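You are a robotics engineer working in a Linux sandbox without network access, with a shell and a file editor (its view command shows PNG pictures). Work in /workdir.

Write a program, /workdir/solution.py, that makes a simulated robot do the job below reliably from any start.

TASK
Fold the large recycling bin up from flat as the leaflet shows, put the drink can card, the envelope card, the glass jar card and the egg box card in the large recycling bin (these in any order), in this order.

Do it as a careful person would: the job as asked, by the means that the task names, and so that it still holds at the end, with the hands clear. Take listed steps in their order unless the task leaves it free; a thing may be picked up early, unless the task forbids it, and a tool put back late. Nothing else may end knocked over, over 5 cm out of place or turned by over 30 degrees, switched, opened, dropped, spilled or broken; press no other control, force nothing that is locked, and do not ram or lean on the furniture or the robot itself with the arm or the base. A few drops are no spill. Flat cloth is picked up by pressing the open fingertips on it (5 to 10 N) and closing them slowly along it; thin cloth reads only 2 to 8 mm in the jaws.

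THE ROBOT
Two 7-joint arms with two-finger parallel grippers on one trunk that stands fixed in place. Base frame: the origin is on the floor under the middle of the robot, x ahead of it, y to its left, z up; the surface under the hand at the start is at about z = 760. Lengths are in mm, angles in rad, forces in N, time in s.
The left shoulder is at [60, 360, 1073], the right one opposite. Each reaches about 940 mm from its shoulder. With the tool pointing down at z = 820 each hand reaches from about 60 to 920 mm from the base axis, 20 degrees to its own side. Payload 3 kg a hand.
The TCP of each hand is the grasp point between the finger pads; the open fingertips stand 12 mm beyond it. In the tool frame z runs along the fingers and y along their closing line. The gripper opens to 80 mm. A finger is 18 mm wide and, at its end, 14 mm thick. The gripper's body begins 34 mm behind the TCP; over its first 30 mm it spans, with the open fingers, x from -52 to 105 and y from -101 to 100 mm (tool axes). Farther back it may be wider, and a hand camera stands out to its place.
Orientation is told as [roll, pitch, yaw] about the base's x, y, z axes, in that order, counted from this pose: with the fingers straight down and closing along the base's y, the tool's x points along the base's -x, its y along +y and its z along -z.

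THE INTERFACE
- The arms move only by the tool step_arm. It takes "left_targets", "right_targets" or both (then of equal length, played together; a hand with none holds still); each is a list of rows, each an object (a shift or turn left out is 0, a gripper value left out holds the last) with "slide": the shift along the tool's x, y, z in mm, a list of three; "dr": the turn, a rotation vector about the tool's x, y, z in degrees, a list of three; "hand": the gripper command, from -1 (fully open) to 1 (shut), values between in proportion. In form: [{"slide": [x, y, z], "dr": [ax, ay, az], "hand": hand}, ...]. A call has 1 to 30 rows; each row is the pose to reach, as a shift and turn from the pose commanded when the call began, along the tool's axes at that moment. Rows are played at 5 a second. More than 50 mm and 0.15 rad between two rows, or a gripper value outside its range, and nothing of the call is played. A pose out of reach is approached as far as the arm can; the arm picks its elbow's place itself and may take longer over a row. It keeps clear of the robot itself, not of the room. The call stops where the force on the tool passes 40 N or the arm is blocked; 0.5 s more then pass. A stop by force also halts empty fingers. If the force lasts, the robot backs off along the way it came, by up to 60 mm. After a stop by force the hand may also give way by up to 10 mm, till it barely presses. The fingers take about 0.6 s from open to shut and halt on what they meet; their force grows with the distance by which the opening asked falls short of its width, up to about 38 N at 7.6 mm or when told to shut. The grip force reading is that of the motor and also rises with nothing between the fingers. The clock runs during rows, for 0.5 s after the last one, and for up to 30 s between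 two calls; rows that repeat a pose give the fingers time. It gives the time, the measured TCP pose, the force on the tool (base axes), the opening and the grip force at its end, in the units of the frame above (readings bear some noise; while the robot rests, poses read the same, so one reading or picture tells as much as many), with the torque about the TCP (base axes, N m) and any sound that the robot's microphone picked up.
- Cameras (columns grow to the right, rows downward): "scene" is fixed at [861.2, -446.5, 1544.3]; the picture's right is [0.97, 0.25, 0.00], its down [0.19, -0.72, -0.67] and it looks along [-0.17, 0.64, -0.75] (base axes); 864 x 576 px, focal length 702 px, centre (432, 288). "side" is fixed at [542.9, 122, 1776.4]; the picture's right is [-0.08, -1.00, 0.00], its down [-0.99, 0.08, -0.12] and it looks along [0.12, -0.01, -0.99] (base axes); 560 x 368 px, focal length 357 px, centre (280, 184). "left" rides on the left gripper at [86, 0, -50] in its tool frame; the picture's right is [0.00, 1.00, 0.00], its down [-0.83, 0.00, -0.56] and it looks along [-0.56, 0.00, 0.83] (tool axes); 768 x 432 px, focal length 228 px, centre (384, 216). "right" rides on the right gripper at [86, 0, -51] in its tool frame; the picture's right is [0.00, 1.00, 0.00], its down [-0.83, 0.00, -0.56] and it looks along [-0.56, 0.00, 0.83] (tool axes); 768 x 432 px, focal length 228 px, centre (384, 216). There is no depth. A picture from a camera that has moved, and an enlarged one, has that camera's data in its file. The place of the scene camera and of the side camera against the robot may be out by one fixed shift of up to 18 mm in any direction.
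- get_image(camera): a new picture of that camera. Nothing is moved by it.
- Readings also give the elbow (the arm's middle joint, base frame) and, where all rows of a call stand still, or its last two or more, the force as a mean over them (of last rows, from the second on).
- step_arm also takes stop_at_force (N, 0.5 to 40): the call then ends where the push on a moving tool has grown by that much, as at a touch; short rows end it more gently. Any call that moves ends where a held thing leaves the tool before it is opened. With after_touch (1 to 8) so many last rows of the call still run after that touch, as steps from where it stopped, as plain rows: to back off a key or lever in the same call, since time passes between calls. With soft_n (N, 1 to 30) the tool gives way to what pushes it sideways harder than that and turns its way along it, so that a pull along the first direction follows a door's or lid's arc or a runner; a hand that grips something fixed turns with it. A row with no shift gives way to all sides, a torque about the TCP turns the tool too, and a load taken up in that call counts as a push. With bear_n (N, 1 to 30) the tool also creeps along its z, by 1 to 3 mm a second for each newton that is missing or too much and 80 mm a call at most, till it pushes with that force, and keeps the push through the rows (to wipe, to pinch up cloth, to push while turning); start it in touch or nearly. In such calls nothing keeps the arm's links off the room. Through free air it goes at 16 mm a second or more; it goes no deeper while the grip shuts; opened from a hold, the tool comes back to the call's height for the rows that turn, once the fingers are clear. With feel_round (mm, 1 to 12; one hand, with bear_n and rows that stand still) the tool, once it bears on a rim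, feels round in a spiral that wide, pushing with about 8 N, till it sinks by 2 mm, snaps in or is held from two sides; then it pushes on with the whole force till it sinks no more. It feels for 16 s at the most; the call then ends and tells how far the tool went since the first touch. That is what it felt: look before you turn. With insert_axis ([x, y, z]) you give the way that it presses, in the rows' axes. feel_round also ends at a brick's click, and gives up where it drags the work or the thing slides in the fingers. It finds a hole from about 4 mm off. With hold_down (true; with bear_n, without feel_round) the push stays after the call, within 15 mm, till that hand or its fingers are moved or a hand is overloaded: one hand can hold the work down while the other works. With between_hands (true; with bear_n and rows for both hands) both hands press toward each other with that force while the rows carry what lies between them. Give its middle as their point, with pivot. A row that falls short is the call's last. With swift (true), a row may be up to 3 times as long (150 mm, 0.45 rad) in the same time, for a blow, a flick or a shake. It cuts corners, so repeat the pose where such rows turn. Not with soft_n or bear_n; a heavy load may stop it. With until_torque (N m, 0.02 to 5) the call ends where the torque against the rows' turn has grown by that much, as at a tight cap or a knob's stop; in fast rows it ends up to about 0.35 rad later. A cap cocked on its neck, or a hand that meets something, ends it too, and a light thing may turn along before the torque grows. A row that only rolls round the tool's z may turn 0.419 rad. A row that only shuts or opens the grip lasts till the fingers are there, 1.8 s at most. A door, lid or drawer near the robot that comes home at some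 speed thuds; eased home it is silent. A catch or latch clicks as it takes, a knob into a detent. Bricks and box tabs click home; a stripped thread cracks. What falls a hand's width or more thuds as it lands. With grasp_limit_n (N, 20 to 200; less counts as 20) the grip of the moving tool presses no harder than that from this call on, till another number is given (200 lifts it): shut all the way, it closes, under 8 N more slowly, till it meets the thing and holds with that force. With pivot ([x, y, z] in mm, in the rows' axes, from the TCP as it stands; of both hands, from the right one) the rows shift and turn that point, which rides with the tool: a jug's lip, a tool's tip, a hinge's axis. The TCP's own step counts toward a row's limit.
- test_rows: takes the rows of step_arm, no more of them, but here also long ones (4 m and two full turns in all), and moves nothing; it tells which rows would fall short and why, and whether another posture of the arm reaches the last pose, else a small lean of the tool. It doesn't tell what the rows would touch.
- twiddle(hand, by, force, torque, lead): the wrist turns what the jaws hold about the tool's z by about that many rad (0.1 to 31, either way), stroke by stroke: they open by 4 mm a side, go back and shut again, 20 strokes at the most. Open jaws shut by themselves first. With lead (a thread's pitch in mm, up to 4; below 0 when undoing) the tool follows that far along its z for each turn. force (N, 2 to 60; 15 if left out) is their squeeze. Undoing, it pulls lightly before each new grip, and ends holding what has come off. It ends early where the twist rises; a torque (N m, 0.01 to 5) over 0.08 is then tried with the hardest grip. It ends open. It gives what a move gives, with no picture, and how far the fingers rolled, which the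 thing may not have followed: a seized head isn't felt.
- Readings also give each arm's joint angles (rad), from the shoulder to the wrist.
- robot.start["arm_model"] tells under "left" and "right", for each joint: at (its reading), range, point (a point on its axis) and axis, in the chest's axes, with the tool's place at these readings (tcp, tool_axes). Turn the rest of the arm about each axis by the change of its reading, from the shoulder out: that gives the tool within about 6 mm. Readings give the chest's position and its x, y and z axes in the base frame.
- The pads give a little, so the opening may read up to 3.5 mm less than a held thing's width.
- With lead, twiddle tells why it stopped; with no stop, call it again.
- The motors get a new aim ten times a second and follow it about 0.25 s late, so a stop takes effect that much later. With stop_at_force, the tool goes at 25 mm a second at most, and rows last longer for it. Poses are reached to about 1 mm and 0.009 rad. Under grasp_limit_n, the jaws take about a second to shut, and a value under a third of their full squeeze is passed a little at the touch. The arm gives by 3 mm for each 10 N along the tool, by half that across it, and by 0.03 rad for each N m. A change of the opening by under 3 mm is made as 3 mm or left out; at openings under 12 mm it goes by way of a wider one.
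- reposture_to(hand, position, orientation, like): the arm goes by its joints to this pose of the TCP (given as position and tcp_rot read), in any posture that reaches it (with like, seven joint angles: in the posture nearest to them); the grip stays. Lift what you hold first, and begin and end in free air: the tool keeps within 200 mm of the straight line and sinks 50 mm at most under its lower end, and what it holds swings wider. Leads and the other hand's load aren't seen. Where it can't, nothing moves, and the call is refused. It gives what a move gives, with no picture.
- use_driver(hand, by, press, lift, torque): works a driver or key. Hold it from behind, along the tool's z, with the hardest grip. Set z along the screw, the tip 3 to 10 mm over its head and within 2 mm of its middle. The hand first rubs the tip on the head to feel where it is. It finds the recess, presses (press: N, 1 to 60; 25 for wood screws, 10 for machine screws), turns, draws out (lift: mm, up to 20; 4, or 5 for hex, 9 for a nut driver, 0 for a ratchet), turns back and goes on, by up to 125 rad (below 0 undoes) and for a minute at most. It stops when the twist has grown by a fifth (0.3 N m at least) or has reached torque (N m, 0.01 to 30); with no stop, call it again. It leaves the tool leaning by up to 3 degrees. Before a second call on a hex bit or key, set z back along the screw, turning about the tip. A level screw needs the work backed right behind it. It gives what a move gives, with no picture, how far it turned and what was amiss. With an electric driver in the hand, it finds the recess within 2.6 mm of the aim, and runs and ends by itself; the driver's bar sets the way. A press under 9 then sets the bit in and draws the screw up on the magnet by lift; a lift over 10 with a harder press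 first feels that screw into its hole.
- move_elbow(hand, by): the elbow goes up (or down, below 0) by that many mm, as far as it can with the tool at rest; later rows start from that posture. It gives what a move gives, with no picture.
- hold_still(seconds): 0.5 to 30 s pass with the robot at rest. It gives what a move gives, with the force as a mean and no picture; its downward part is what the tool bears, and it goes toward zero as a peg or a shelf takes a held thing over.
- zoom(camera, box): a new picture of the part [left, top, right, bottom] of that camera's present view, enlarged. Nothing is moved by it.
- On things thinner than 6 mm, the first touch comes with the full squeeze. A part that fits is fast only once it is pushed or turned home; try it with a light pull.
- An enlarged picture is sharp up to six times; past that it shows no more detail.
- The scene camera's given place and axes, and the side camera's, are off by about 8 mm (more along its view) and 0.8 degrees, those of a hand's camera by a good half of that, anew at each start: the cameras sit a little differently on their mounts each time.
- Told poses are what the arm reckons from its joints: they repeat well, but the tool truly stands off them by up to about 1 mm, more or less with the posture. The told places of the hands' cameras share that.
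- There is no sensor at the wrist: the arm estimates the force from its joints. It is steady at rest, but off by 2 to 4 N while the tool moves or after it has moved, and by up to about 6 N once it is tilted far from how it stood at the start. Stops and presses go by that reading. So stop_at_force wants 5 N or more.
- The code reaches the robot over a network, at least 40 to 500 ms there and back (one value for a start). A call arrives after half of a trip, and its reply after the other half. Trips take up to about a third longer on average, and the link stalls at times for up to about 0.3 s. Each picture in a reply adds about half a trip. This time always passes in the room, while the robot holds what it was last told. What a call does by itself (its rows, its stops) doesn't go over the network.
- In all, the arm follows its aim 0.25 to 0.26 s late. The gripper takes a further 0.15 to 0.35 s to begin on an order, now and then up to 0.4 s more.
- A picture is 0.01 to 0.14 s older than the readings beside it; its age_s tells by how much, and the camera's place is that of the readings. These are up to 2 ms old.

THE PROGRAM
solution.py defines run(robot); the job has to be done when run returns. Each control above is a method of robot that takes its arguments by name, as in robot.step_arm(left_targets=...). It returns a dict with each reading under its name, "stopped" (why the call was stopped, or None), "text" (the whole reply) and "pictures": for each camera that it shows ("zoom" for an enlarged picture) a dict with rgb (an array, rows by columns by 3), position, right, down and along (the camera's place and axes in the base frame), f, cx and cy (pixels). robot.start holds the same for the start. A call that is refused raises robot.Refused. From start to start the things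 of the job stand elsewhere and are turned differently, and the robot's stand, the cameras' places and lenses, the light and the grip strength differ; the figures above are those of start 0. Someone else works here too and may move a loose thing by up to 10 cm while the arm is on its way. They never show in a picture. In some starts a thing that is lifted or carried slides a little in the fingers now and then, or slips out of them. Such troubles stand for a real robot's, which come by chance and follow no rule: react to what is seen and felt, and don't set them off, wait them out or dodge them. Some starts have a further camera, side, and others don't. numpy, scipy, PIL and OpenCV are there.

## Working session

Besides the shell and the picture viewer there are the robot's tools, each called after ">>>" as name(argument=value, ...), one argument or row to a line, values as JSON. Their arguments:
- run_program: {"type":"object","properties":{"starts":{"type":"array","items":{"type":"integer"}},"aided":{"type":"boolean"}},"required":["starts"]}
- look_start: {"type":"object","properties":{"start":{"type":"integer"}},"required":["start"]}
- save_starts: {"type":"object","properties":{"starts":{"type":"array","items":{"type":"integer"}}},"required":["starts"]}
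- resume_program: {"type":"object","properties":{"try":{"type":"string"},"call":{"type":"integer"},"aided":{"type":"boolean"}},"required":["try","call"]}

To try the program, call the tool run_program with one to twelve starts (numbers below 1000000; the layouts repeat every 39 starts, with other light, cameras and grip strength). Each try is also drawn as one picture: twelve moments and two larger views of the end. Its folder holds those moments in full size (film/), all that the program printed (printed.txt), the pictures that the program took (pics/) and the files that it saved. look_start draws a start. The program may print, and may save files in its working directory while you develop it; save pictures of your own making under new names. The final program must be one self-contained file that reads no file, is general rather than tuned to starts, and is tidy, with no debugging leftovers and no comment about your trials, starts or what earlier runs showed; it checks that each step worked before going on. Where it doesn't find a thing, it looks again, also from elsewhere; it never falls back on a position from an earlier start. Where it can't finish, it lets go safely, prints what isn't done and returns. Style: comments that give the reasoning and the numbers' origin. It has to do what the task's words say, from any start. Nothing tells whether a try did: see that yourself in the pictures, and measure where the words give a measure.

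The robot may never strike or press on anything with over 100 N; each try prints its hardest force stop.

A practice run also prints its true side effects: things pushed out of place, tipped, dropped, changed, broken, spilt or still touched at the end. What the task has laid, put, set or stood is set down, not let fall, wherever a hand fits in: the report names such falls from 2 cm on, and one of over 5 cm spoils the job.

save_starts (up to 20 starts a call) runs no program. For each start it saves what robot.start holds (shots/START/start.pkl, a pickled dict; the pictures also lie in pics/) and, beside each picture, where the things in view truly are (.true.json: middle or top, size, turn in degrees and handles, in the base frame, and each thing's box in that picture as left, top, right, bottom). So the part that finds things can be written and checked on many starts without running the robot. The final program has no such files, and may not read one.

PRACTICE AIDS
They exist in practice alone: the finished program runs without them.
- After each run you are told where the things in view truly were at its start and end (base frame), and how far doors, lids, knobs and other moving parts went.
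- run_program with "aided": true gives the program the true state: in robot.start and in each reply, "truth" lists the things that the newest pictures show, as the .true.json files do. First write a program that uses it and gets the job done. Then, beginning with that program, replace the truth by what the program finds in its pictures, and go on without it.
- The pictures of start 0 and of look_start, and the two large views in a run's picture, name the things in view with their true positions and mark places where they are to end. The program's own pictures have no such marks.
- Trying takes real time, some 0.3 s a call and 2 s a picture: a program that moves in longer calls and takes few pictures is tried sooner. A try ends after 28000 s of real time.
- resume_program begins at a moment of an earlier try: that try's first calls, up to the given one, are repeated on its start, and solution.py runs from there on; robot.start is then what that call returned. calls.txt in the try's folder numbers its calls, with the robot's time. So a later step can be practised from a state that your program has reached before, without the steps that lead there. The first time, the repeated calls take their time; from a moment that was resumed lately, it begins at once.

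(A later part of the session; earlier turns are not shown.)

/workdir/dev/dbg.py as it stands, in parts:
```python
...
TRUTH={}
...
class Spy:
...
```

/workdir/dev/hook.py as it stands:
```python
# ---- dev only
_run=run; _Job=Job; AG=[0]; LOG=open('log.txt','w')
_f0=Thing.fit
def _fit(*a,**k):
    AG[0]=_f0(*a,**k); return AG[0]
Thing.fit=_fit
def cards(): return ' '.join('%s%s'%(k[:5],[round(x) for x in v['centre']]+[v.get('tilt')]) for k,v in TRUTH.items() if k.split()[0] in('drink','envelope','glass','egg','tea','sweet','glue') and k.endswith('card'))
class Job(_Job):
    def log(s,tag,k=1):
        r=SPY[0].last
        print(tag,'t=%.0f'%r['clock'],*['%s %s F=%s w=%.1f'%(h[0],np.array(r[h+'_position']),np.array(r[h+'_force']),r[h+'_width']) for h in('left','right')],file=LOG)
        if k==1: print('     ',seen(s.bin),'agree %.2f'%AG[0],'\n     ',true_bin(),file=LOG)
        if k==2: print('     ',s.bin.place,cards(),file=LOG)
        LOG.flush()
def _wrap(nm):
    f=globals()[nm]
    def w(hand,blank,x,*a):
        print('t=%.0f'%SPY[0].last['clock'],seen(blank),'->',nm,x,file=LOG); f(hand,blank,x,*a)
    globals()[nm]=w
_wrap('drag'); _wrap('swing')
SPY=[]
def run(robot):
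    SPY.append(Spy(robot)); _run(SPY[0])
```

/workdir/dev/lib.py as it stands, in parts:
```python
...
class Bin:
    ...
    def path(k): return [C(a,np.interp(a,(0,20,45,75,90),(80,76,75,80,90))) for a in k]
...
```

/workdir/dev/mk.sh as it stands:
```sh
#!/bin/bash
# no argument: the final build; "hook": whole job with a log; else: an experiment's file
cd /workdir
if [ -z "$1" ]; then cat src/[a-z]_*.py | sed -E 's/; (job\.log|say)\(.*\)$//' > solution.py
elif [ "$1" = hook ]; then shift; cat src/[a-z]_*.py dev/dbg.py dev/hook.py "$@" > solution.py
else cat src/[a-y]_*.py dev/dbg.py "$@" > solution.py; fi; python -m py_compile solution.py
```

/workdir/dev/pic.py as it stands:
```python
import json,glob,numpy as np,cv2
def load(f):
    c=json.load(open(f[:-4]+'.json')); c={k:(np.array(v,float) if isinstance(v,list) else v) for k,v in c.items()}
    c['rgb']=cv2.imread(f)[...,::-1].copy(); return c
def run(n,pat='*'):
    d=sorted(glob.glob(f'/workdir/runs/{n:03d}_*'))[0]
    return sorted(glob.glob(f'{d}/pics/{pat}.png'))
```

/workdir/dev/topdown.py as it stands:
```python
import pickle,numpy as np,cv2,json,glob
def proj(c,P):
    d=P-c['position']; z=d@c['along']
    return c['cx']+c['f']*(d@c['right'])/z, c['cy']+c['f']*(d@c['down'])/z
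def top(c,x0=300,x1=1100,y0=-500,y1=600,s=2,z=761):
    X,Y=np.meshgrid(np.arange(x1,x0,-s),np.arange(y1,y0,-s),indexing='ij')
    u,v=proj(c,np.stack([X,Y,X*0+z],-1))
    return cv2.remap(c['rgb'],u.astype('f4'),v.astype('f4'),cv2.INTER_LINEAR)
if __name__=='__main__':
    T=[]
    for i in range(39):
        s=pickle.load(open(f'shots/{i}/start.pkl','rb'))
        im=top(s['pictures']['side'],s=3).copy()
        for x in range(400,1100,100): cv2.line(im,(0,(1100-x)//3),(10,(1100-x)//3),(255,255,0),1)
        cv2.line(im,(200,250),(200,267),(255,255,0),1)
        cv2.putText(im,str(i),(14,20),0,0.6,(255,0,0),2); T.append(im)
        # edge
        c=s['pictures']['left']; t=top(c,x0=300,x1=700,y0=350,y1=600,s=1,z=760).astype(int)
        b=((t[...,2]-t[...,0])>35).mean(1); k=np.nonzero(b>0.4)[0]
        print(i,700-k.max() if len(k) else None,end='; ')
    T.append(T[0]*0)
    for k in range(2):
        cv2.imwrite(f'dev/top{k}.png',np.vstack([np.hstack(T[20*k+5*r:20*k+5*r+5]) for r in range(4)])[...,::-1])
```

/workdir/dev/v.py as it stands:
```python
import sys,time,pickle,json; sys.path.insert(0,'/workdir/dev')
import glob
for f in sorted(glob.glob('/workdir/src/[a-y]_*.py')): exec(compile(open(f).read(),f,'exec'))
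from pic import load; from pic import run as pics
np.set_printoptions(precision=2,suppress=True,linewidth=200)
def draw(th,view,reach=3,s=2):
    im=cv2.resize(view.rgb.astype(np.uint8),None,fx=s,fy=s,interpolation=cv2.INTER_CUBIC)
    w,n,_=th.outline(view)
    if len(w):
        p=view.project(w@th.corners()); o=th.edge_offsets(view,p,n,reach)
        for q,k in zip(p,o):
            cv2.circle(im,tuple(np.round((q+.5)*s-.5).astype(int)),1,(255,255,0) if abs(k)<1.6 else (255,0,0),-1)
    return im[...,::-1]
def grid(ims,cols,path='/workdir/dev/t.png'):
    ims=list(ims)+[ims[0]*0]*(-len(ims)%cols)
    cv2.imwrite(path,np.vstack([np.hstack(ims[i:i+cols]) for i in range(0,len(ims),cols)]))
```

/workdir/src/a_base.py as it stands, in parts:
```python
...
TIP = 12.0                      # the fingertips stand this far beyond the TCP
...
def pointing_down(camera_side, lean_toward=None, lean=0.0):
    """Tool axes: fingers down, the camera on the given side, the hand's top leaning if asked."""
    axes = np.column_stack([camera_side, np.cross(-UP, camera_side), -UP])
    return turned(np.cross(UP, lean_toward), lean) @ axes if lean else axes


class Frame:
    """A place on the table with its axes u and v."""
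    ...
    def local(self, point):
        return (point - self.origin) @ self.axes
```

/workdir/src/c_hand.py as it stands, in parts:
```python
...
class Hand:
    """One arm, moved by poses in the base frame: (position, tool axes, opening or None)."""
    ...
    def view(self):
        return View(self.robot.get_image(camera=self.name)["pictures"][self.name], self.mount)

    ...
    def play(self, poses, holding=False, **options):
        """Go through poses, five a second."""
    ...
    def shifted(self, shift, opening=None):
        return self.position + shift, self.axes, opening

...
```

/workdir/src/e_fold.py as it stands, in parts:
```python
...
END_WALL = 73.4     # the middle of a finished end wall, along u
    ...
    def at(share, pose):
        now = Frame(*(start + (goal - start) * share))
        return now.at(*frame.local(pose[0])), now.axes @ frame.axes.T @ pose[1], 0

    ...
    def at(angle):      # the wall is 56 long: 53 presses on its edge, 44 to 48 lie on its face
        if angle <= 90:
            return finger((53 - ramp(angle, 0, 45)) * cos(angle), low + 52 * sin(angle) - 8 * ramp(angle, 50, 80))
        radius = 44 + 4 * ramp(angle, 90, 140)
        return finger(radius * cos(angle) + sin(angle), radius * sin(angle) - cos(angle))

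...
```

```bash
cd /workdir; cat > dev/e35.py <<'E'
def run(robot):
    robot=Spy(robot); rd=dict(robot.start); L=Hand(robot,'left',rd); R=Hand(robot,'right',rd)
    frame=Frame(520.7,372.9,88.9); axes=pointing_down(frame.v)
    def astride(inner, outer, up): return frame.at((inner + outer) / 2, 0, up + TIP), axes, outer - inner
    def squeezing(opening, up): return astride(END_WALL - opening / 2, END_WALL + opening / 2, up)
    def tell(tag):
        L.view(); h={k:v['now'] for k,v in TRUTH.items() if 'now' in v}
        print(tag,frame.local(L.position),'F',np.array(rd['left_force'])@frame.axes,'w %.1f'%L.width,[h.get('right '+k) for k in('outer wall','wall top','inner wall')])
    tell('start')
    L.play([squeezing(12, up) for up in (17, 14, 12, 10)]); tell('down')
    for o in (9,8,7.5,7,6.5,6,5):
        L.play([squeezing(o, 10)] * 4); tell('o %.1f'%o)
        if L.clicked: break
        L.play([squeezing(13, 15)] * 3+[squeezing(13,10)]); tell('  back')
        if L.clicked: break
E
dev/mk.sh dev/e35.py; cat runs/049_start16/log.txt | grep -A3 -n "gripped t=194" | cut -c1-260; sed -n 80,110p runs/049_start16/calls.txt | tr '\n' ';'
```

```text
33:gripped t=194 l [673.7 422.9 910.4] F=[-2.2  0.  -0.6] w=80.1 r [615.2 255.8 805.3] F=[1.  0.1 2.6] w=1.5
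34-      x=667.5 y=313.5 yaw=87.1 wall+=92.9 ear++=90.0 ear-+=-13.0 outer+=15.2 wall-=87.9 ear+-=90.0 ear--=-13.0 agree 0.73 
35-      true [668.0, 312.0, 761.0] -92.0 0 bw=87 fw=90 lbe=89 lfe=90 rbe=-13 rfe=-12
36-  [STOP t=210 stopped in row 4 (left hand): the held thing left the tool; the commanded pose i]
80 158.8 s step_arm;81 163.2 s step_arm;82 164.5 s step_arm;83 167.1 s step_arm;84 168.7 s step_arm;85 168.7 s get_image;86 170.6 s step_arm;87 175.0 s step_arm;88 176.4 s step_arm;89 178.9 s step_arm;90 180.6 s step_arm;91 180.7 s get_image;92 182.3 s step_arm;93 186.7 s step_arm;94 188.5 s step_arm;95 189.8 s step_arm;96 189.9 s get_image;97 191.6 s step_arm;98 193.0 s step_arm;99 193.8 s step_arm;100 193.8 s get_image;101 197.7 s step_arm;102 200.1 s step_arm;103 204.4 s step_arm;104 206.2 s step_arm;105 207.8 s step_arm;106 209.6 s step_arm;107 210.4 s step_arm;108 212.2 s step_arm;109 213.7 s step_arm;110 214.9 s step_arm;
```

>>> resume_program(
  try="049_start11",
  call=95,
  aided=true,
)

```text
start 11: the program crashed; ended at 201 s after 8 calls; force stops 1, the hardest at 40 N; side effects: big bin back is still touched; big bin right inner is still touched; big bin right roll is still touched; picture: runs/055_start11/film.png
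truly, at the start (base frame, mm): large recycling bin middle [520.0, 258.0, 761.0], turned 78.0 degrees; drink can card middle [619.0, -52.0, 786.0], turned 88.0 degrees; large recycling bin top [516.0, 259.0, 762.0], turned 78.0 degrees; envelope card middle [622.0, 40.0, 786.0], turned 88.0 degrees; glass jar card middle [564.0, -27.0, 786.0], turned 88.0 degrees; egg box card middle [567.0, 65.0, 786.0], turned 88.0 degrees; large recycling bin right front ear middle [616.0, 335.0, 761.0], turned to -0.0 degrees (shut 90.0, open 0.0); large recycling bin right wall top middle [548.0, 390.0, 761.0], turned to -0.0 degrees (shut 90.0, open 0.0); large recycling bin right outer wall middle [542.0, 360.0, 761.0], turned to 0.0 degrees (shut 90.0, open 0.0); large recycling bin right inner wall middle [555.0, 420.0, 761.0], turned to -0.0 degrees (shut 90.0, open 0.0); large recycling bin right back ear middle [464.0, 368.0, 761.0], turned to -0.0 degrees (shut 90.0, open 0.0); large recycling bin front wall middle [598.0, 241.0, 761.0], turned to -0.0 degrees (shut 90.0, open 0.0); tea bag card middle [621.0, -6.0, 786.0], turned 88.0 degrees; glue tube card middle [566.0, 19.0, 786.0], turned 88.0 degrees; banana peel card middle [745.0, 325.0, 762.0], turned -59.0 degrees; large recycling bin back wall middle [442.0, 275.0, 761.0], turned to -0.0 degrees (shut 90.0, open 0.0)
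truly, at the end (base frame, mm): large recycling bin middle [521.0, 373.0, 761.0], turned 89.0 degrees; drink can card middle [619.0, -52.0, 786.0], turned 88.0 degrees; large recycling bin top [517.0, 373.0, 762.0], turned 89.0 degrees; envelope card middle [622.0, 40.0, 786.0], turned 88.0 degrees; glass jar card middle [564.0, -27.0, 786.0], turned 88.0 degrees; egg box card middle [567.0, 65.0, 786.0], turned 88.0 degrees; large recycling bin right outer wall middle [522.0, 450.0, 790.0], turned to 89.4 degrees (shut 90.0, open 0.0); large recycling bin right inner wall middle [522.0, 442.0, 791.0], turned to 96.7 degrees (shut 90.0, open 0.0); large recycling bin right back ear middle [493.0, 448.0, 788.0], turned to 89.4 degrees (shut 90.0, open 0.0); large recycling bin right front ear middle [553.0, 447.0, 789.0], turned to 89.4 degrees (shut 90.0, open 0.0); large recycling bin right wall top middle [522.0, 448.0, 819.0], turned to 77.9 degrees (shut 90.0, open 0.0); large recycling bin left back ear middle [464.0, 279.0, 789.0], turned to -12.6 degrees (shut 90.0, open 0.0); large recycling bin back wall middle [470.0, 374.0, 790.0], turned to 89.7 degrees (shut 90.0, open 0.0); large recycling bin left outer wall middle [519.0, 269.0, 762.0], turned to 0.3 degrees (shut 90.0, open 0.0); large recycling bin front wall middle [574.0, 373.0, 790.0], turned to 87.0 degrees (shut 90.0, open 0.0); large recycling bin left wall top middle [519.0, 238.0, 763.0], turned to -0.7 degrees (shut 90.0, open 0.0)
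truly, parts that move: large recycling bin right front ear turns from 90 (shut) to 0 (open) degrees: -0 at the start, -0 to 89.4 on the way, 89.4 at the end; large recycling bin right wall top turns from 90 (shut) to 0 (open) degrees: -0 at the start, -0 to 77.9 on the way, 77.9 at the end; large recycling bin right outer wall turns from 90 (shut) to 0 (open) degrees: 0 at the start, 0 to 89.4 on the way, 89.4 at the end; large recycling bin right inner wall turns from 90 (shut) to 0 (open) degrees: -0 at the start, -0 to 98.3 on the way, 96.7 at the end; large recycling bin right back ear turns from 90 (shut) to 0 (open) degrees: -0 at the start, -0 to 89.4 on the way, 89.4 at the end; large recycling bin front wall turns from 90 (shut) to 0 (open) degrees: -0 at the start, -0 to 87 on the way, 87 at the end; large recycling bin back wall turns from 90 (shut) to 0 (open) degrees: -0 at the start, -0 to 90 on the way, 89.7 at the end; large recycling bin left back ear turns from 90 (shut) to 0 (open) degrees: -12.6 at the start, -12.6 to -12.6 on the way, -12.6 at the end
start [71.3 -0.1 32.9] F [-0.5  1.5  2.8] w 10.6 [89.4, 77.1, 97.0]
down [72.2 -0.3 26. ] F [-5.3  4.7 13.8] w 10.9 [89.4, 76.5, 98.2]
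o 9.0 [72.3 -0.5 25.9] F [-8.7  6.9 23.3] w 10.6 [89.4, 76.5, 98.3]
  back [73.1 -0.6 25.5] F [-10.4   8.8  32.1] w 13.2 [89.4, 76.7, 98.0]
  [STOP t=201 stopped in row 2 (left hand): the force on the tool passed its limit at 40 N (th]
Traceback (most recent call last):
  File "solution.py", line 1145, in run
    L.play([squeezing(o, 10)] * 4); tell('o %.1f'%o)
    ~~~~~~^^^^^^^^^^^^^^^^^^^^^^^^
  File "solution.py", line 452, in play
    raise Halted(f"the {self.name} hand was {stop}")
<run_path>.Halted: the left hand was stopped in row 2 (left hand): the force on the tool passed its limit at 40 N (the readings are from after the stop); the commanded pose is now the measured one
```

```bash
cd /workdir; cat > dev/e35.py <<'E'
def run(robot):
    robot=Spy(robot); rd=dict(robot.start); L=Hand(robot,'left',rd); R=Hand(robot,'right',rd)
    frame=Frame(520.7,372.9,88.9); axes=pointing_down(frame.v)
    def astride(inner, outer, up): return frame.at((inner + outer) / 2, 0, up + TIP), axes, outer - inner
    def squeezing(opening, up): return astride(END_WALL - opening / 2, END_WALL + opening / 2, up)
    def tell(tag):
        L.view(); h={k:v['now'] for k,v in TRUTH.items() if 'now' in v}
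        print(tag,frame.local(L.position),'F',np.array(rd['left_force'])@frame.axes,'w %.1f'%L.width,[h.get('right '+k) for k in('outer wall','wall top','inner wall')])
    tell('start')
    L.play([squeezing(15, up) for up in (17, 14, 12, 10)]); tell('down')
    for o in (8.5,8,7.5,7,6.5,6,5):
        L.play([L.shifted(0,o)] * 4); tell('o %.1f'%o)
        if L.clicked: break
        L.play([L.shifted(0,15)] * 3); tell('  back')
        if L.clicked: break
E
dev/mk.sh dev/e35.py
```

```text
(no output)
```

>>> resume_program(
  try="049_start11",
  call=95,
  aided=true,
)

```text
start 11: the program ran to its end; ended at 224 s after 31 calls; force stops 0; side effects: big bin back is still touched; picture: runs/056_start11/film.png
truly, at the start (base frame, mm): large recycling bin middle [520.0, 258.0, 761.0], turned 78.0 degrees; drink can card middle [619.0, -52.0, 786.0], turned 88.0 degrees; large recycling bin top [516.0, 259.0, 762.0], turned 78.0 degrees; envelope card middle [622.0, 40.0, 786.0], turned 88.0 degrees; glass jar card middle [564.0, -27.0, 786.0], turned 88.0 degrees; egg box card middle [567.0, 65.0, 786.0], turned 88.0 degrees; large recycling bin right front ear middle [616.0, 335.0, 761.0], turned to -0.0 degrees (shut 90.0, open 0.0); large recycling bin right wall top middle [548.0, 390.0, 761.0], turned to -0.0 degrees (shut 90.0, open 0.0); large recycling bin right outer wall middle [542.0, 360.0, 761.0], turned to 0.0 degrees (shut 90.0, open 0.0); large recycling bin right inner wall middle [555.0, 420.0, 761.0], turned to -0.0 degrees (shut 90.0, open 0.0); large recycling bin right back ear middle [464.0, 368.0, 761.0], turned to -0.0 degrees (shut 90.0, open 0.0); large recycling bin front wall middle [598.0, 241.0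, 761.0], turned to -0.0 degrees (shut 90.0, open 0.0); tea bag card middle [621.0, -6.0, 786.0], turned 88.0 degrees; glue tube card middle [566.0, 19.0, 786.0], turned 88.0 degrees; banana peel card middle [745.0, 325.0, 762.0], turned -59.0 degrees; large recycling bin back wall middle [442.0, 275.0, 761.0], turned to -0.0 degrees (shut 90.0, open 0.0)
truly, at the end (base frame, mm): large recycling bin middle [521.0, 372.0, 761.0], turned 89.0 degrees; drink can card middle [619.0, -52.0, 786.0], turned 88.0 degrees; large recycling bin top [517.0, 372.0, 762.0], turned 89.0 degrees; envelope card middle [622.0, 40.0, 786.0], turned 88.0 degrees; glass jar card middle [564.0, -27.0, 786.0], turned 88.0 degrees; egg box card middle [567.0, 65.0, 786.0], turned 88.0 degrees; large recycling bin right outer wall middle [522.0, 448.0, 790.0], turned to 89.5 degrees (shut 90.0, open 0.0); large recycling bin right inner wall middle [522.0, 443.0, 791.0], turned to 93.5 degrees (shut 90.0, open 0.0); large recycling bin right back ear middle [494.0, 446.0, 788.0], turned to 89.4 degrees (shut 90.0, open 0.0); large recycling bin right front ear middle [553.0, 445.0, 789.0], turned to 89.4 degrees (shut 90.0, open 0.0); large recycling bin right wall top middle [522.0, 446.0, 818.0], turned to 85.8 degrees (shut 90.0, open 0.0); large recycling bin left back ear middle [463.0, 278.0, 788.0], turned to -12.6 degrees (shut 90.0, open 0.0); large recycling bin back wall middle [470.0, 373.0, 790.0], turned to 90.0 degrees (shut 90.0, open 0.0); large recycling bin left outer wall middle [519.0, 268.0, 761.0], turned to 0.3 degrees (shut 90.0, open 0.0); large recycling bin front wall middle [573.0, 371.0, 790.0], turned to 86.9 degrees (shut 90.0, open 0.0); large recycling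 bin left wall top middle [518.0, 237.0, 761.0], turned to -0.7 degrees (shut 90.0, open 0.0)
truly, parts that move: large recycling bin right front ear turns from 90 (shut) to 0 (open) degrees: -0 at the start, -0 to 90.9 on the way, 89.4 at the end; large recycling bin right wall top turns from 90 (shut) to 0 (open) degrees: -0 at the start, -0 to 86.3 on the way, 85.8 at the end; large recycling bin right outer wall turns from 90 (shut) to 0 (open) degrees: 0 at the start, 0 to 89.9 on the way, 89.5 at the end; large recycling bin right inner wall turns from 90 (shut) to 0 (open) degrees: -0 at the start, -0 to 101.6 on the way, 93.5 at the end; large recycling bin right back ear turns from 90 (shut) to 0 (open) degrees: -0 at the start, -0 to 91.1 on the way, 89.4 at the end; large recycling bin front wall turns from 90 (shut) to 0 (open) degrees: -0 at the start, -0 to 87 on the way, 86.9 at the end; large recycling bin back wall turns from 90 (shut) to 0 (open) degrees: -0 at the start, -0 to 90.1 on the way, 90 at the end; large recycling bin left back ear turns from 90 (shut) to 0 (open) degrees: -12.6 at the start, -12.6 to -12.6 on the way, -12.6 at the end
start [71.3 -0.1 32.9] F [-0.5  1.5  2.8] w 10.6 [89.4, 77.1, 97.0]
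down [72.9 -0.3 25.9] F [-3.   2.4 13.2] w 15.2 [89.4, 77.2, 96.9]
o 8.5 [72.1 -0.3 25.9] F [-5.2  2.4 13.5] w 9.9 [89.9, 75.0, 100.5]
  back [72.2 -0.2 26.1] F [ 1.3 -0.1  0.4] w 15.2 [89.5, 74.7, 101.6]
o 8.0 [72.6 -0.1 25.5] F [ 1.  -0.9  0.7] w 8.6 [89.5, 83.7, 95.5]
  back [72.6 -0.1 25.5] F [ 1.  -0.9  0.1] w 14.9 [89.5, 83.7, 95.5]
o 7.5 [72.6 -0.1 25.5] F [ 0.9 -0.7  0.1] w 7.6 [89.5, 83.9, 95.4]
  back [72.6 -0.1 25.5] F [ 1.2 -0.9  0.1] w 15.5 [89.5, 83.9, 95.3]
o 7.0 [72.7 -0.1 25.5] F [ 1.3 -0.7 -0.1] w 7.3 [89.6, 84.2, 95.3]
  back [72.7 -0.1 25.5] F [ 1.  -0.7  0.1] w 15.2 [89.5, 84.1, 95.1]
o 6.5 [72.8 -0.1 25.5] F [ 1.7 -0.6 -0.1] w 6.6 [89.6, 84.8, 95.4]
  back [72.3 -0.1 25.5] F [ 1.4 -0.9  0.2] w 14.9 [89.5, 84.6, 94.6]
o 6.0 [72.5 -0.2 25.5] F [ 2.8 -1.1  0. ] w 6.6 [89.8, 85.6, 94.8]
  back [72.6 -0.2 25.5] F [ 1.2 -0.8  0.1] w 15.5 [89.5, 85.1, 94.1]
o 5.0 [72.6 -0.3 25.5] F [ 2.9 -1.  -0.2] w 6.3 [89.8, 86.3, 94.2]
  back [72.6 -0.3 25.5] F [ 1.1 -1.3 -0.3] w 15.2 [89.5, 85.8, 93.5]
```

```bash
cd /workdir; cat > dev/e35.py <<'E'
def run(robot):
    robot=Spy(robot); rd=dict(robot.start); L=Hand(robot,'left',rd); R=Hand(robot,'right',rd)
    frame=Frame(520.7,372.9,88.9); axes=pointing_down(frame.v)
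    def astride(inner, outer, up): return frame.at((inner + outer) / 2, 0, up + TIP), axes, outer - inner
    def squeezing(opening, up): return astride(END_WALL - opening / 2, END_WALL + opening / 2, up)
    def tell(tag):
        L.view(); h={k:v['now'] for k,v in TRUTH.items() if 'now' in v}
        print(tag,frame.local(L.position),'F',np.array(rd['left_force'])@frame.axes,'w %.1f'%L.width,[h.get('right '+k) for k in('outer wall','wall top','inner wall')])
    tell('start')
    L.play([squeezing(14, up) for up in (17, 14, 13)]); tell('down')
    for o in (7.5,7,8,6.5):
        L.play([L.shifted(0,o)] * 8,bear_n=18); tell('o %.1f'%o)
        if L.clicked: break
        L.play([L.shifted(0,14)] * 5,bear_n=18); tell('  back')
        if L.clicked: break
E
dev/mk.sh dev/e35.py
```

```text
(no output)
```

>>> resume_program(
  try="049_start11",
  call=95,
  aided=true,
)

```text
start 11: the program ran to its end; ended at 200 s after 6 calls; force stops 0; side effects: big bin back is still touched; big bin right inner is still touched; big bin right roll is still touched; picture: runs/057_start11/film.png
truly, at the start (base frame, mm): large recycling bin middle [520.0, 258.0, 761.0], turned 78.0 degrees; drink can card middle [619.0, -52.0, 786.0], turned 88.0 degrees; large recycling bin top [516.0, 259.0, 762.0], turned 78.0 degrees; envelope card middle [622.0, 40.0, 786.0], turned 88.0 degrees; glass jar card middle [564.0, -27.0, 786.0], turned 88.0 degrees; egg box card middle [567.0, 65.0, 786.0], turned 88.0 degrees; large recycling bin right front ear middle [616.0, 335.0, 761.0], turned to -0.0 degrees (shut 90.0, open 0.0); large recycling bin right wall top middle [548.0, 390.0, 761.0], turned to -0.0 degrees (shut 90.0, open 0.0); large recycling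 bin right outer wall middle [542.0, 360.0, 761.0], turned to 0.0 degrees (shut 90.0, open 0.0); large recycling bin right inner wall middle [555.0, 420.0, 761.0], turned to -0.0 degrees (shut 90.0, open 0.0); large recycling bin right back ear middle [464.0, 368.0, 761.0], turned to -0.0 degrees (shut 90.0, open 0.0); large recycling bin front wall middle [598.0, 241.0, 761.0], turned to -0.0 degrees (shut 90.0, open 0.0); tea bag card middle [621.0, -6.0, 786.0], turned 88.0 degrees; glue tube card middle [566.0, 19.0, 786.0], turned 88.0 degrees; banana peel card middle [745.0, 325.0, 762.0], turned -59.0 degrees; large recycling bin back wall middle [442.0, 275.0, 761.0], turned to -0.0 degrees (shut 90.0, open 0.0)
truly, at the end (base frame, mm): large recycling bin middle [521.0, 373.0, 761.0], turned 89.0 degrees; drink can card middle [619.0, -52.0, 786.0], turned 88.0 degrees; large recycling bin top [517.0, 373.0, 762.0], turned 89.0 degrees; envelope card middle [622.0, 40.0, 786.0], turned 88.0 degrees; glass jar card middle [564.0, -27.0, 786.0], turned 88.0 degrees; egg box card middle [567.0, 65.0, 786.0], turned 88.0 degrees; large recycling bin right outer wall middle [523.0, 448.0, 790.0], turned to 90.0 degrees (shut 90.0, open 0.0); large recycling bin right inner wall middle [523.0, 444.0, 790.0], turned to 87.6 degrees (shut 90.0, open 0.0); large recycling bin right back ear middle [494.0, 447.0, 788.0], turned to 89.8 degrees (shut 90.0, open 0.0); large recycling bin right front ear middle [553.0, 445.0, 788.0], turned to 89.8 degrees (shut 90.0, open 0.0); large recycling bin right wall top middle [523.0, 446.0, 818.0], turned to 92.7 degrees (shut 90.0, open 0.0); large recycling bin left back ear middle [463.0, 279.0, 788.0], turned to -12.6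 degrees (shut 90.0, open 0.0); large recycling bin back wall middle [470.0, 374.0, 790.0], turned to 89.6 degrees (shut 90.0, open 0.0); large recycling bin left outer wall middle [519.0, 268.0, 761.0], turned to 0.3 degrees (shut 90.0, open 0.0); large recycling bin front wall middle [573.0, 371.0, 790.0], turned to 88.2 degrees (shut 90.0, open 0.0); large recycling bin left wall top middle [518.0, 237.0, 761.0], turned to -0.7 degrees (shut 90.0, open 0.0)
truly, parts that move: large recycling bin right front ear turns from 90 (shut) to 0 (open) degrees: -0 at the start, -0 to 89.8 on the way, 89.8 at the end; large recycling bin right wall top turns from 90 (shut) to 0 (open) degrees: -0 at the start, -0 to 92.7 on the way, 92.7 at the end; large recycling bin right outer wall turns from 90 (shut) to 0 (open) degrees: 0 at the start, 0 to 90 on the way, 90 at the end; large recycling bin right inner wall turns from 90 (shut) to 0 (open) degrees: -0 at the start, -0 to 97 on the way, 87.6 at the end; large recycling bin right back ear turns from 90 (shut) to 0 (open) degrees: -0 at the start, -0 to 89.8 on the way, 89.8 at the end; large recycling bin front wall turns from 90 (shut) to 0 (open) degrees: -0 at the start, -0 to 88.2 on the way, 88.2 at the end; large recycling bin back wall turns from 90 (shut) to 0 (open) degrees: -0 at the start, -0 to 90 on the way, 89.6 at the end; large recycling bin left back ear turns from 90 (shut) to 0 (open) degrees: -12.6 at the start, -12.6 to -12.6 on the way, -12.6 at the end
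start [71.3 -0.1 32.9] F [-0.5  1.5  2.8] w 10.6 [89.4, 77.1, 97.0]
down [72.6 -0.1 26. ] F [-2.5  2.5  6.2] w 13.9 [89.4, 77.2, 97.0]
  [heard click t=198]
  [STOP t=198 stopped in row 1 (left hand): the held thing left the tool; the commanded pose i]
o 7.5 [73.3 -1.  24.6] F [ 0.4  8.  17.8] w 6.9 [90.0, 92.7, 87.6]
```

```bash
cd /workdir; cat > dev/e36.py <<'E'
def run(robot):
    robot=Spy(robot); rd=dict(robot.start); L=Hand(robot,'left',rd); R=Hand(robot,'right',rd)
    frame=Frame(667.5,313.5,87.1); axes=pointing_down(frame.v)
    def astride(inner, outer, up): return frame.at((inner + outer) / 2, 0, up + TIP), axes, outer - inner
    def squeezing(opening, up): return astride(END_WALL - opening / 2, END_WALL + opening / 2, up)
    def tell(tag):
        L.view(); h={k:v['now'] for k,v in TRUTH.items() if 'now' in v}
        print(tag,frame.local(L.position),'F',np.array(rd['left_force'])@frame.axes,'w %.1f'%L.width,'FR',np.array(rd['right_force'])@frame.axes,[h.get('left '+k) for k in('outer wall','wall top','inner wall','back ear','front ear')],TRUTH.get('large recycling bin',{}).get('centre'))
    tell('start')
    L.play([astride(inner, 79, up) for inner, up in ((43, 44), (43, 39), (43, 34), (46, 28), (50, 22))]); tell('a')
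    L.play([astride(inner, 78, 20) for inner in (54, 58, 62, 66)]); tell('b')
    L.play([squeezing(14, up) for up in (17, 14, 13)]); tell('down')
    for o in (7.5,7,8,6.5):
        L.play([L.shifted(0,o)] * 8,bear_n=18); tell('o %.1f'%o)
        if L.clicked: break
        L.play([L.shifted(0,14)] * 5,bear_n=18); tell('  back')
        if L.clicked: break
E
dev/mk.sh dev/e36.py; sed -n 33,48p runs/049_start16/log.txt | cut -c1-250
```

```text
gripped t=194 l [673.7 422.9 910.4] F=[-2.2  0.  -0.6] w=80.1 r [615.2 255.8 805.3] F=[1.  0.1 2.6] w=1.5
      x=667.5 y=313.5 yaw=87.1 wall+=92.9 ear++=90.0 ear-+=-13.0 outer+=15.2 wall-=87.9 ear+-=90.0 ear--=-13.0 agree 0.73 
      true [668.0, 312.0, 761.0] -92.0 0 bw=87 fw=90 lbe=89 lfe=90 rbe=-13 rfe=-12
  [STOP t=210 stopped in row 4 (left hand): the held thing left the tool; the commanded pose i]
  [STOP t=212 stopped in row 5 (right hand): the force on the tool passed its limit at 40 N (t]
end None t=215 l [671.6 387.4 875.9] F=[-2.5 -0.6 -1.1] w=36.3 r [614.9 257.  805.5] F=[-2.  -1.2  2.6] w=1.5
      x=667.5 y=313.5 yaw=87.1 wall+=92.9 ear++=90.0 ear-+=-13.0 outer+=15.2 wall-=87.9 ear+-=90.0 ear--=-13.0 agree 0.73 
      true [667.0, 313.0, 761.0] -92.0 0 fw=90 lbe=89 lfe=89 liw=56 low=51 lwt=55 rbe=-13 rfe=-12
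beyond 0.00
shut True t=220 l [673.3 423.1 908.9] F=[-2.1  0.5 -0.4] w=79.6 r [614.9 256.8 805.7] F=[ 0.5 -1.8  1.6] w=1.5
      x=667.8 y=328.1 yaw=87.6 wall+=92.9 ear++=90.0 ear-+=-13.0 outer+=90.0 top+=94.0 inner+=85.0 wall-=90.4 ear+-=90.0 ear--=-13.0 agree 0.60 
      true [667.0, 313.0, 761.0] -92.0 0 bw=87 fw=90 liw=56 low=51 lwt=55 rbe=-13 rfe=-12
end None t=243 l [660.5 375.9 908.5] F=[-1.   1.4 -1.3] w=37.2 r [611.6 250.  804.5] F=[ 1.3 -0.7  3.8] w=1.5
      x=660.9 y=315.6 yaw=89.7 wall+=93.2 ear++=90.0 ear-+=-13.0 outer+=90.0 top+=94.0 inner+=85.0 wall-=90.3 ear+-=90.0 ear--=-13.0 agree 0.57 
      true [662.0, 295.0, 761.0] -90.0 0 bw=88 fw=90 lbe=90 lfe=91 liw=56 lwt=47 rbe=-13 rfe=-12
beyond 0.00
```

>>> resume_program(
  try="049_start16",
  call=104,
  aided=true,
)

```text
start 16: the program ran to its end; ended at 215 s after 11 calls; force stops 0; side effects: big bin front is still touched; big bin left inner is still touched; big bin left roll is still touched; picture: runs/058_start16/film.png
truly, at the start (base frame, mm): large recycling bin middle [722.0, 261.0, 761.0], turned -29.0 degrees; drink can card middle [680.0, 16.0, 786.0], turned -100.0 degrees; large recycling bin top [724.0, 264.0, 762.0], turned -29.0 degrees; envelope card middle [664.0, -74.0, 786.0], turned -100.0 degrees; glass jar card middle [731.0, -16.0, 786.0], turned -100.0 degrees; egg box card middle [716.0, -106.0, 786.0], turned -100.0 degrees; sweet wrapper card middle [656.0, -120.0, 786.0], turned -100.0 degrees; large recycling bin left front ear middle [600.0, 239.0, 761.0], turned to -0.0 degrees (shut 90.0, open 0.0); large recycling bin left inner wall middle [577.0, 341.0, 761.0], turned to 0.0 degrees (shut 90.0, open 0.0); glue tube card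 middle [723.0, -61.0, 786.0], turned -100.0 degrees; large recycling bin left wall top middle [604.0, 327.0, 761.0], turned to -0.0 degrees (shut 90.0, open 0.0); large recycling bin left outer wall middle [630.0, 312.0, 761.0], turned to -0.0 degrees (shut 90.0, open 0.0); card holder middle [696.0, -56.0, 769.0], turned -100.0 degrees; tea bag card middle [672.0, -29.0, 786.0], turned -100.0 degrees; large recycling bin front wall middle [683.0, 191.0, 761.0], turned to -0.0 degrees (shut 90.0, open 0.0); large recycling bin left back ear middle [676.0, 375.0, 761.0], turned to -0.0 degrees (shut 90.0, open 0.0)
truly, at the end (base frame, mm): large recycling bin middle [667.0, 313.0, 761.0], turned -92.0 degrees; drink can card middle [680.0, 16.0, 786.0], turned -100.0 degrees; large recycling bin top [671.0, 313.0, 762.0], turned -92.0 degrees; envelope card middle [664.0, -74.0, 786.0], turned -100.0 degrees; glass jar card middle [731.0, -16.0, 786.0], turned -100.0 degrees; egg box card middle [716.0, -106.0, 786.0], turned -100.0 degrees; large recycling bin left outer wall middle [670.0, 388.0, 790.0], turned to 90.4 degrees (shut 90.0, open 0.0); large recycling bin left inner wall middle [669.0, 383.0, 790.0], turned to 87.3 degrees (shut 90.0, open 0.0); large recycling bin left back ear middle [699.0, 385.0, 788.0], turned to 89.9 degrees (shut 90.0, open 0.0); large recycling bin left front ear middle [641.0, 387.0, 788.0], turned to 90.0 degrees (shut 90.0, open 0.0); large recycling bin left wall top middle [670.0, 386.0, 818.0], turned to 92.2 degrees (shut 90.0, open 0.0); large recycling bin right front ear middle [608.0, 220.0, 788.0], turned to -11.8 degrees (shut 90.0, open 0.0); large recycling bin front wall middle [616.0, 315.0, 790.0], turned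 to 90.2 degrees (shut 90.0, open 0.0); large recycling bin right outer wall middle [663.0, 208.0, 761.0], turned to 0.3 degrees (shut 90.0, open 0.0); large recycling bin back wall middle [719.0, 311.0, 790.0], turned to 88.2 degrees (shut 90.0, open 0.0); large recycling bin right wall top middle [661.0, 178.0, 762.0], turned to -0.7 degrees (shut 90.0, open 0.0)
truly, parts that move: large recycling bin left front ear turns from 90 (shut) to 0 (open) degrees: -0 at the start, -27.5 to 172.1 on the way, 90 at the end; large recycling bin left inner wall turns from 90 (shut) to 0 (open) degrees: 0 at the start, 0 to 98.3 on the way, 87.3 at the end; large recycling bin left wall top turns from 90 (shut) to 0 (open) degrees: -0 at the start, -0 to 103.5 on the way, 92.2 at the end; large recycling bin left outer wall turns from 90 (shut) to 0 (open) degrees: -0 at the start, -0 to 90.4 on the way, 90.4 at the end; large recycling bin front wall turns from 90 (shut) to 0 (open) degrees: -0 at the start, -0 to 153 on the way, 90.2 at the end; large recycling bin left back ear turns from 90 (shut) to 0 (open) degrees: -0 at the start, -29.6 to 172.1 on the way, 89.9 at the end; large recycling bin back wall turns from 90 (shut) to 0 (open) degrees: -0 at the start, -0 to 154.2 on the way, 88.2 at the end; large recycling bin right front ear turns from 90 (shut) to 0 (open) degrees: 0 at the start, -27.5 to 0.2 on the way, -11.8 at the end
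start [60.4  0.1 61.7] F [0.6 1.6 0.1] w 36.7 FR [-1.7 -0.3  1.5] [90.3, 95.8, 13.2, 89.9, 89.9] [667.0, 312.0, 761.0]
a [64.6  0.6 33.3] F [-1.5  2.2  0. ] w 29.0 FR [-0.3  0.1  1.9] [90.4, 103.4, 48.8, 90.0, 90.0] [667.0, 312.0, 761.0]
  [STOP t=210 stopped in row 4 (left hand): the held thing left the tool; the commanded pose i]
b [71.3 -0.8 33.2] F [-2.2  2.2  0.5] w 10.8 FR [1.4 0.2 2.5] [89.4, 77.3, 96.7, 89.5, 89.4] [667.0, 312.0, 761.0]
down [72.6  1.  26.4] F [-2.8  4.2  4.2] w 13.9 FR [3.1 0.1 2.2] [89.4, 77.3, 96.6, 89.5, 89.4] [666.0, 313.0, 761.0]
  [STOP t=213 stopped in row 1 (left hand): the held thing left the tool; the commanded pose i]
  [heard click t=215]
o 7.5 [73.3 -0.8 25. ] F [ 0.3  6.5 18.6] w 7.7 FR [ 1.1 -0.7  2.5] [90.4, 92.2, 87.3, 89.9, 90.0] [667.0, 313.0, 761.0]
```

```bash
cd /workdir; cat dev/lay.py; cat dev/e32.py; for d in runs/050_* runs/051_* runs/052_*; do echo "== $d"; cat $d/printed.txt | cut -c1-220 | head -14; done
```

```text
import pickle,json,glob,numpy as np,sys
sys.path.insert(0,'/workdir/dev')
from topdown import top
def things(i):
    th={}
    for f in glob.glob(f'/workdir/shots/{i}/pics/*.true.json'):
        for t in json.load(open(f))['things']:
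            th[t['name']+('_goal' if 'top' in t else '')]=t
    return th
if __name__=='__main__':
  out=[]
  for i in range(39):
    s=pickle.load(open(f'shots/{i}/start.pkl','rb')); th=things(i)
    c=s['pictures']['left']; t=top(c,x0=300,x1=700,y0=350,y1=600,s=1,z=760).astype(int)
    b=((t[...,2]-t[...,0])>35).mean(1); k=np.nonzero(b>0.4)[0]; e=700-k.max() if len(k) else 0
    b=th['large recycling bin']; h=th.get('card holder')
    if h is None:
        cs=[t for k,t in th.items() if k.endswith(' card')]; h={'centre':list(np.mean([t['centre'] for t in cs],0).round()),'yaw':cs[0]['yaw']}
    a=np.radians(h['yaw']); ym=h['centre'][1]+95*abs(np.sin(a))+50*abs(np.cos(a))
    print(i,'edge',e,'bin',b['centre'][:2],b['yaw'],'holder',h['centre'][:2],h['yaw'],'ymax %.0f'%ym, 'reachR %.0f'%np.hypot(e+130-60,ym+240+360))
    out.append((int(e),ym))
  json.dump(out,open('dev/lay.json','w'))
HOLD=('drink','envelope','glass','egg','tea','sweet','glue','tooth','bottle','card holder')
def board_cards(): return {k[:6]:(v['centre'][:2],v['yaw']) for k,v in TRUTH.items() if not k.startswith(HOLD) and 'wall' not in k and 'ear' not in k and 'bin' not in k}
def run(robot):
    robot=Spy(robot); rd=dict(robot.start); L=Hand(robot,'left',rd); b=Bin()
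    find(b,L); views=calibrate(b,L); edge,board=bare_strip(views[1:],b.state['y'])
    def look():
        L.approach((np.array([board-10,b.state['y'],930.]),pointing_down(LEFT),OPEN)); v=L.view()
        b.search(v, SEARCH_X, SEARCH_Y, range(0, 180, 4)); b.fit([v]); print('  ',b.place,'far %.0f'%(b.corners()[:,0].max()-board),board_cards())
    look()
    axes = pointing_down(LEFT, -AHEAD, 15)
    p=by_edge(b.frame.origin+20*AHEAD,axes,-AHEAD)[0]
    L.go((p+UP*70,axes,0),(p+UP*9,axes,0)); L.touch_down(14); p=L.position
    robot.show()
    L.play([(p-UP*1.5,axes,0)]*2); robot.show()
    p=L.position-UP*0; D=b.state['x']-edge-55; print('D',D,'edge',edge,board)
    rows=[L.row(p-UP*1.5-AHEAD*D*k,axes,0) for k in (0,0.5,1,1)]
    L.note(robot.step_arm(left_targets=rows,swift=True)); robot.show()
    L.go(L.shifted(UP*60,0)); look()
== runs/050_start25
edge 382.0 700.0 x=599.7 y=112.0 yaw=137.3 {}
   [600.  111.4 137.1] far 72 {'banana peel card': ([745.0, 125.0, 762.0], -59.0), 'cracked cup card': ([775.0, 55.0, 762.0], -89.0), 'light bulb card': ([740.0, -15.0, 762.0], -57.0)}
   [557.8 110.5 137.3] far 30 {'banana peel card': ([741.0, 125.0, 762.0], -61.0), 'cracked cup card': ([775.0, 55.0, 762.0], -89.0), 'light bulb card': ([702.0, -16.0, 762.0], -55.0)}
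   [517.8 110.4 137.1] far -10 {'banana peel card': ([741.0, 125.0, 762.0], -61.0), 'cracked cup card': ([775.0, 55.0, 762.0], -89.0), 'light bulb card': ([688.0, -17.0, 762.0], -47.0), 'toothbrush card': ([835.0, -5.0, 
   [477.  110.2 136.9] far -51 {'banana peel card': ([741.0, 125.0, 762.0], -61.0), 'cracked cup card': ([775.0, 55.0, 762.0], -89.0), 'light bulb card': ([688.0, -17.0, 762.0], -47.0), 'toothbrush card': ([835.0, -5.0, 
   [477.  110.5 137. ] far -51 {'banana peel card': ([741.0, 125.0, 762.0], -61.0), 'cracked cup card': ([775.0, 55.0, 762.0], -89.0), 'light bulb card': ([688.0, -17.0, 762.0], -47.0), 'toothbrush card': ([835.0, -5.0, 
== runs/050_start29
edge 431.0 750.0 x=660.7 y=116.9 yaw=5.0 {}
   [661.  116.5   5. ] far 107 {'cracked cup card': ([825.0, 55.0, 762.0], -89.0), 'light bulb card': ([790.0, -15.0, 762.0], -57.0)}
   [620.7 116.6   5.6] far 67 {'cracked cup card': ([825.0, 55.0, 762.0], -89.0), 'light bulb card': ([790.0, -15.0, 762.0], -57.0), 'toothbrush card': ([885.0, -5.0, 762.0], -99.0)}
   [582.2 115.7   5.5] far 28 {'banana peel card': ([767.0, 120.0, 762.0], -80.0), 'cracked cup card': ([825.0, 55.0, 762.0], -89.0), 'light bulb card': ([790.0, -15.0, 762.0], -57.0)}
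   [541.6 114.3   5.5] far -12 {'banana peel card': ([747.0, 118.0, 762.0], -89.0), 'cracked cup card': ([825.0, 55.0, 762.0], -89.0), 'light bulb card': ([790.0, -15.0, 762.0], -57.0), 'toothbrush card': ([885.0, -5.0, 
   [503.9 114.3   5.6] far -50 {'banana peel card': ([747.0, 118.0, 762.0], -88.0), 'cracked cup card': ([825.0, 55.0, 762.0], -89.0), 'light bulb card': ([790.0, -15.0, 762.0], -57.0), 'toothbrush card': ([885.0, -5.0, 
== runs/050_start30
edge 530.0 848.0 x=680.8 y=96.4 yaw=19.0 {'banana peel card': ([822.0, 89.0, 761.0], -62.0)}
   [680.8  95.9  19. ] far 30 {'banana peel card': ([822.0, 89.0, 761.0], -62.0), 'light bulb card': ([890.0, 35.0, 762.0], -57.0), 'cracked cup card': ([925.0, 105.0, 762.0], -89.0)}
   [638.4  96.4  18.6] far -12 {'banana peel card': ([805.0, 89.0, 761.0], -62.0), 'light bulb card': ([890.0, 35.0, 762.0], -57.0), 'cracked cup card': ([925.0, 105.0, 762.0], -89.0), 'toothbrush card': ([985.0, 45.0, 7
   [595.2  94.8  18.5] far -56 {'banana peel card': ([794.0, 89.0, 761.0], -61.0), 'light bulb card': ([890.0, 35.0, 762.0], -57.0), 'cracked cup card': ([925.0, 105.0, 762.0], -89.0), 'toothbrush card': ([985.0, 45.0, 7
   [595.1  94.8  18.5] far -56 {'banana peel card': ([794.0, 89.0, 761.0], -61.0), 'light bulb card': ([890.0, 35.0, 762.0], -57.0), 'cracked cup card': ([925.0, 105.0, 762.0], -89.0), 'toothbrush card': ([985.0, 45.0, 7
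   [595.1  94.8  18.5] far -56 {'banana peel card': ([794.0, 89.0, 761.0], -61.0), 'light bulb card': ([890.0, 35.0, 762.0], -57.0), 'cracked cup card': ([925.0, 105.0, 762.0], -89.0), 'toothbrush card': ([985.0, 45.0, 7
== runs/050_start37
edge 380.0 700.0 x=573.2 y=141.4 yaw=162.6 {'banana peel card': ([677.0, 49.0, 761.0], -80.0)}
   [573.3 141.3 162.5] far 71 {'banana peel card': ([677.0, 49.0, 761.0], -80.0), 'cracked cup card': ([775.0, 55.0, 762.0], -89.0), 'light bulb card': ([740.0, -15.0, 762.0], -57.0)}
   [530.9 140.6 162.2] far 28 {'banana peel card': ([663.0, 50.0, 761.0], -77.0), 'cracked cup card': ([775.0, 55.0, 762.0], -89.0), 'light bulb card': ([740.0, -15.0, 762.0], -57.0)}
   [492.4 140.1 161.5] far -10 {'banana peel card': ([629.0, 47.0, 761.0], -79.0), 'cracked cup card': ([775.0, 55.0, 762.0], -89.0), 'light bulb card': ([740.0, -15.0, 762.0], -57.0), 'toothbrush card': ([835.0, -5.0, 7
   [452.7 140.1 161.2] far -50 {'cracked cup card': ([775.0, 55.0, 762.0], -89.0), 'banana peel card': ([598.0, 46.0, 761.0], -80.0), 'light bulb card': ([740.0, -15.0, 762.0], -57.0), 'toothbrush card': ([835.0, -5.0, 7
   [452.8 140.2 161.2] far -50 {'cracked cup card': ([775.0, 55.0, 762.0], -89.0), 'banana peel card': ([598.0, 46.0, 761.0], -80.0), 'light bulb card': ([740.0, -15.0, 762.0], -57.0), 'toothbrush card': ([835.0, -5.0, 7
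== runs/051_start25
   [600.  111.4 137.2] far 72 {'banana': ([745.0, 125.0], -59.0), 'cracke': ([775.0, 55.0], -89.0), 'light ': ([740.0, -15.0], -57.0)}
 t=25.7 l p=[450.9 112.4 776.4] F=[ 2.5 -2.   9.8] w=0.0 r p=[ 515.8 -299.9 1003.6] F=[ 0.1  2.2 -0.7] w=80.0
   [442.9 109.2 139.3] far -81 {'banana': ([737.0, 127.0], -65.0), 'cracke': ([775.0, 55.0], -89.0), 'light ': ([713.0, -11.0], -48.0)}
== runs/051_start37
   [573.3 141.1 162.6] far 71 {'banana': ([677.0, 49.0], -80.0), 'cracke': ([775.0, 55.0], -89.0), 'light ': ([740.0, -15.0], -57.0)}
 t=20.8 l p=[424.8 142.3 776.8] F=[ 1.6 -0.7  4.5] w=0.0 r p=[ 605.8 -231.5 1046.4] F=[1.9 0.3 0.9] w=79.9
   [474.7 140.2 161. ] far -28 {'banana': ([668.0, 51.0], -71.0), 'cracke': ([775.0, 55.0], -89.0), 'light ': ([740.0, -15.0], -57.0)}
== runs/052_start25
   [599.9 111.4 137.2] far 72 {'banana': ([745.0, 125.0], -59.0), 'cracke': ([775.0, 55.0], -89.0), 'light ': ([740.0, -15.0], -57.0)}
 t=21.5 l p=[630.5 112.4 777.4] F=[ 0.1 -0.5  2. ] w=0.0 r p=[ 515.8 -299.8 1003.8] F=[-1.2  0.8 -1.3] w=80.0
 t=22.8 l p=[630.4 112.3 777.1] F=[-0.2 -1.5  5.6] w=0.0 r p=[ 515.7 -299.8 1003.8] F=[-1.   0.9 -1.1] w=80.0
D 162.88367737842827 edge 382.0 700.0
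  [STOP t=24 stopped in row 4 (left hand): the force on the tool passed its limit at 40 N (th]
 t=24.5 l p=[499.1 111.1 778.1] F=[ 1.9 -1.9  3.9] w=4.2 r p=[ 516.1 -299.8 1003.3] F=[ 0.3  2.5 -2. ] w=80.0
   [472.8 107.7 139.2] far -52 {'banana': ([744.0, 125.0], -68.0), 'cracke': ([775.0, 55.0], -89.0), 'light ': ([724.0, -15.0], -41.0)}
== runs/052_start29
   [661.2 116.6   4.9] far 107 {'cracke': ([825.0, 55.0], -89.0), 'light ': ([790.0, -15.0], -57.0)}
 t=24.6 l p=[692.  116.9 777.3] F=[ 0.  -2.5  0.5] w=0.0 r p=[ 472.  -307.  1024.1] F=[-0.4 -0.6  1.2] w=80.1
 t=26.0 l p=[692.  116.9 777. ] F=[-0.8 -2.   3.1] w=0.0 r p=[ 471.9 -307.  1024.1] F=[-0.4 -0.6  1.3] w=80.1
D 175.161785597537 edge 431.0 750.0
  [STOP t=28 stopped in row 4 (left hand): the force on the tool passed its limit at 40 N (th]
 t=27.6 l p=[604.4 115.4 778.6] F=[ 2.1 -2.3  2.2] w=5.1 r p=[ 472.9 -307.6 1023.9] F=[ 1.6 -1.4  0.2] w=80.1
   [580.7 114.2   5.6] far 27 {'banana': ([771.0, 128.0], -55.0), 'cracke': ([825.0, 55.0], -89.0), 'light ': ([790.0, -15.0], -57.0)}
== runs/052_start37
   [573.4 140.7 162.7] far 71 {'banana': ([677.0, 49.0], -80.0), 'cracke': ([775.0, 55.0], -89.0), 'light ': ([740.0, -15.0], -57.0)}
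 t=17.3 l p=[604.5 141.2 776.5] F=[0.8 0.6 2.6] w=0.0 r p=[ 605.8 -231.5 1046.4] F=[0.9 1.7 0. ] w=79.9
 t=18.3 l p=[604.5 141.2 776.2] F=[0.4 1.  5.3] w=0.0 r p=[ 605.7 -231.6 1046.5] F=[ 0.8  1.5 -0.2] w=79.9
D 138.44536638048976 edge 380.0 700.0
  [STOP t=20 stopped in row 4 (left hand): the force on the tool passed its limit at 40 N (th]
 t=19.7 l p=[498.4 139.7 778.5] F=[3.  0.2 5.4] w=9.7 r p=[ 605.8 -232.1 1045.4] F=[0.4 0.7 0.3] w=79.9
   [474.3 139.1 159.1] far -29 {'banana': ([667.0, 51.0], -66.0), 'cracke': ([775.0, 55.0], -89.0), 'light ': ([740.0, -15.0], -57.0)}
```

```bash
cd /workdir; ls runs/049_start29/pics | tail -32 | tr '\n' ' '; python - <<'E'
import sys; sys.path.insert(0,'dev')
from v import *
import glob
fs=[sorted(glob.glob(f'runs/049_start{s}/pics/*zoom*.png')) for s in (29,38,18)]
print(fs)
ims=[cv2.imread(f) for f in (fs[0][0],fs[0][2],fs[1][-1],fs[2][-1])]
print([i.shape for i in ims])
grid([cv2.resize(i,(768,432)) for i in ims],2)
E
```

```text
224_right.json 224_right.png 225_zoom.json 225_zoom.png 227_right.json 227_right.png 229_right.json 229_right.png 231_right.json 231_right.png 234_right.json 234_right.png 235_zoom.json 235_zoom.png 237_right.json 237_right.png 238_zoom.json 238_zoom.png 240_right.json 240_right.png 242_right.json 242_right.png 244_right.json 244_right.png 247_right.json 247_right.png 248_zoom.json 248_zoom.png 250_right.json 250_right.png 251_zoom.json 251_zoom.png [['runs/049_start29/pics/221_zoom.png', 'runs/049_start29/pics/225_zoom.png', 'runs/049_start29/pics/235_zoom.png', 'runs/049_start29/pics/238_zoom.png', 'runs/049_start29/pics/248_zoom.png', 'runs/049_start29/pics/251_zoom.png'], ['runs/049_start38/pics/219_zoom.png', 'runs/049_start38/pics/223_zoom.png'], ['runs/049_start18/pics/196_zoom.png']]
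[(432, 768, 3), (432, 768, 3), (432, 768, 3), (432, 768, 3)]
```

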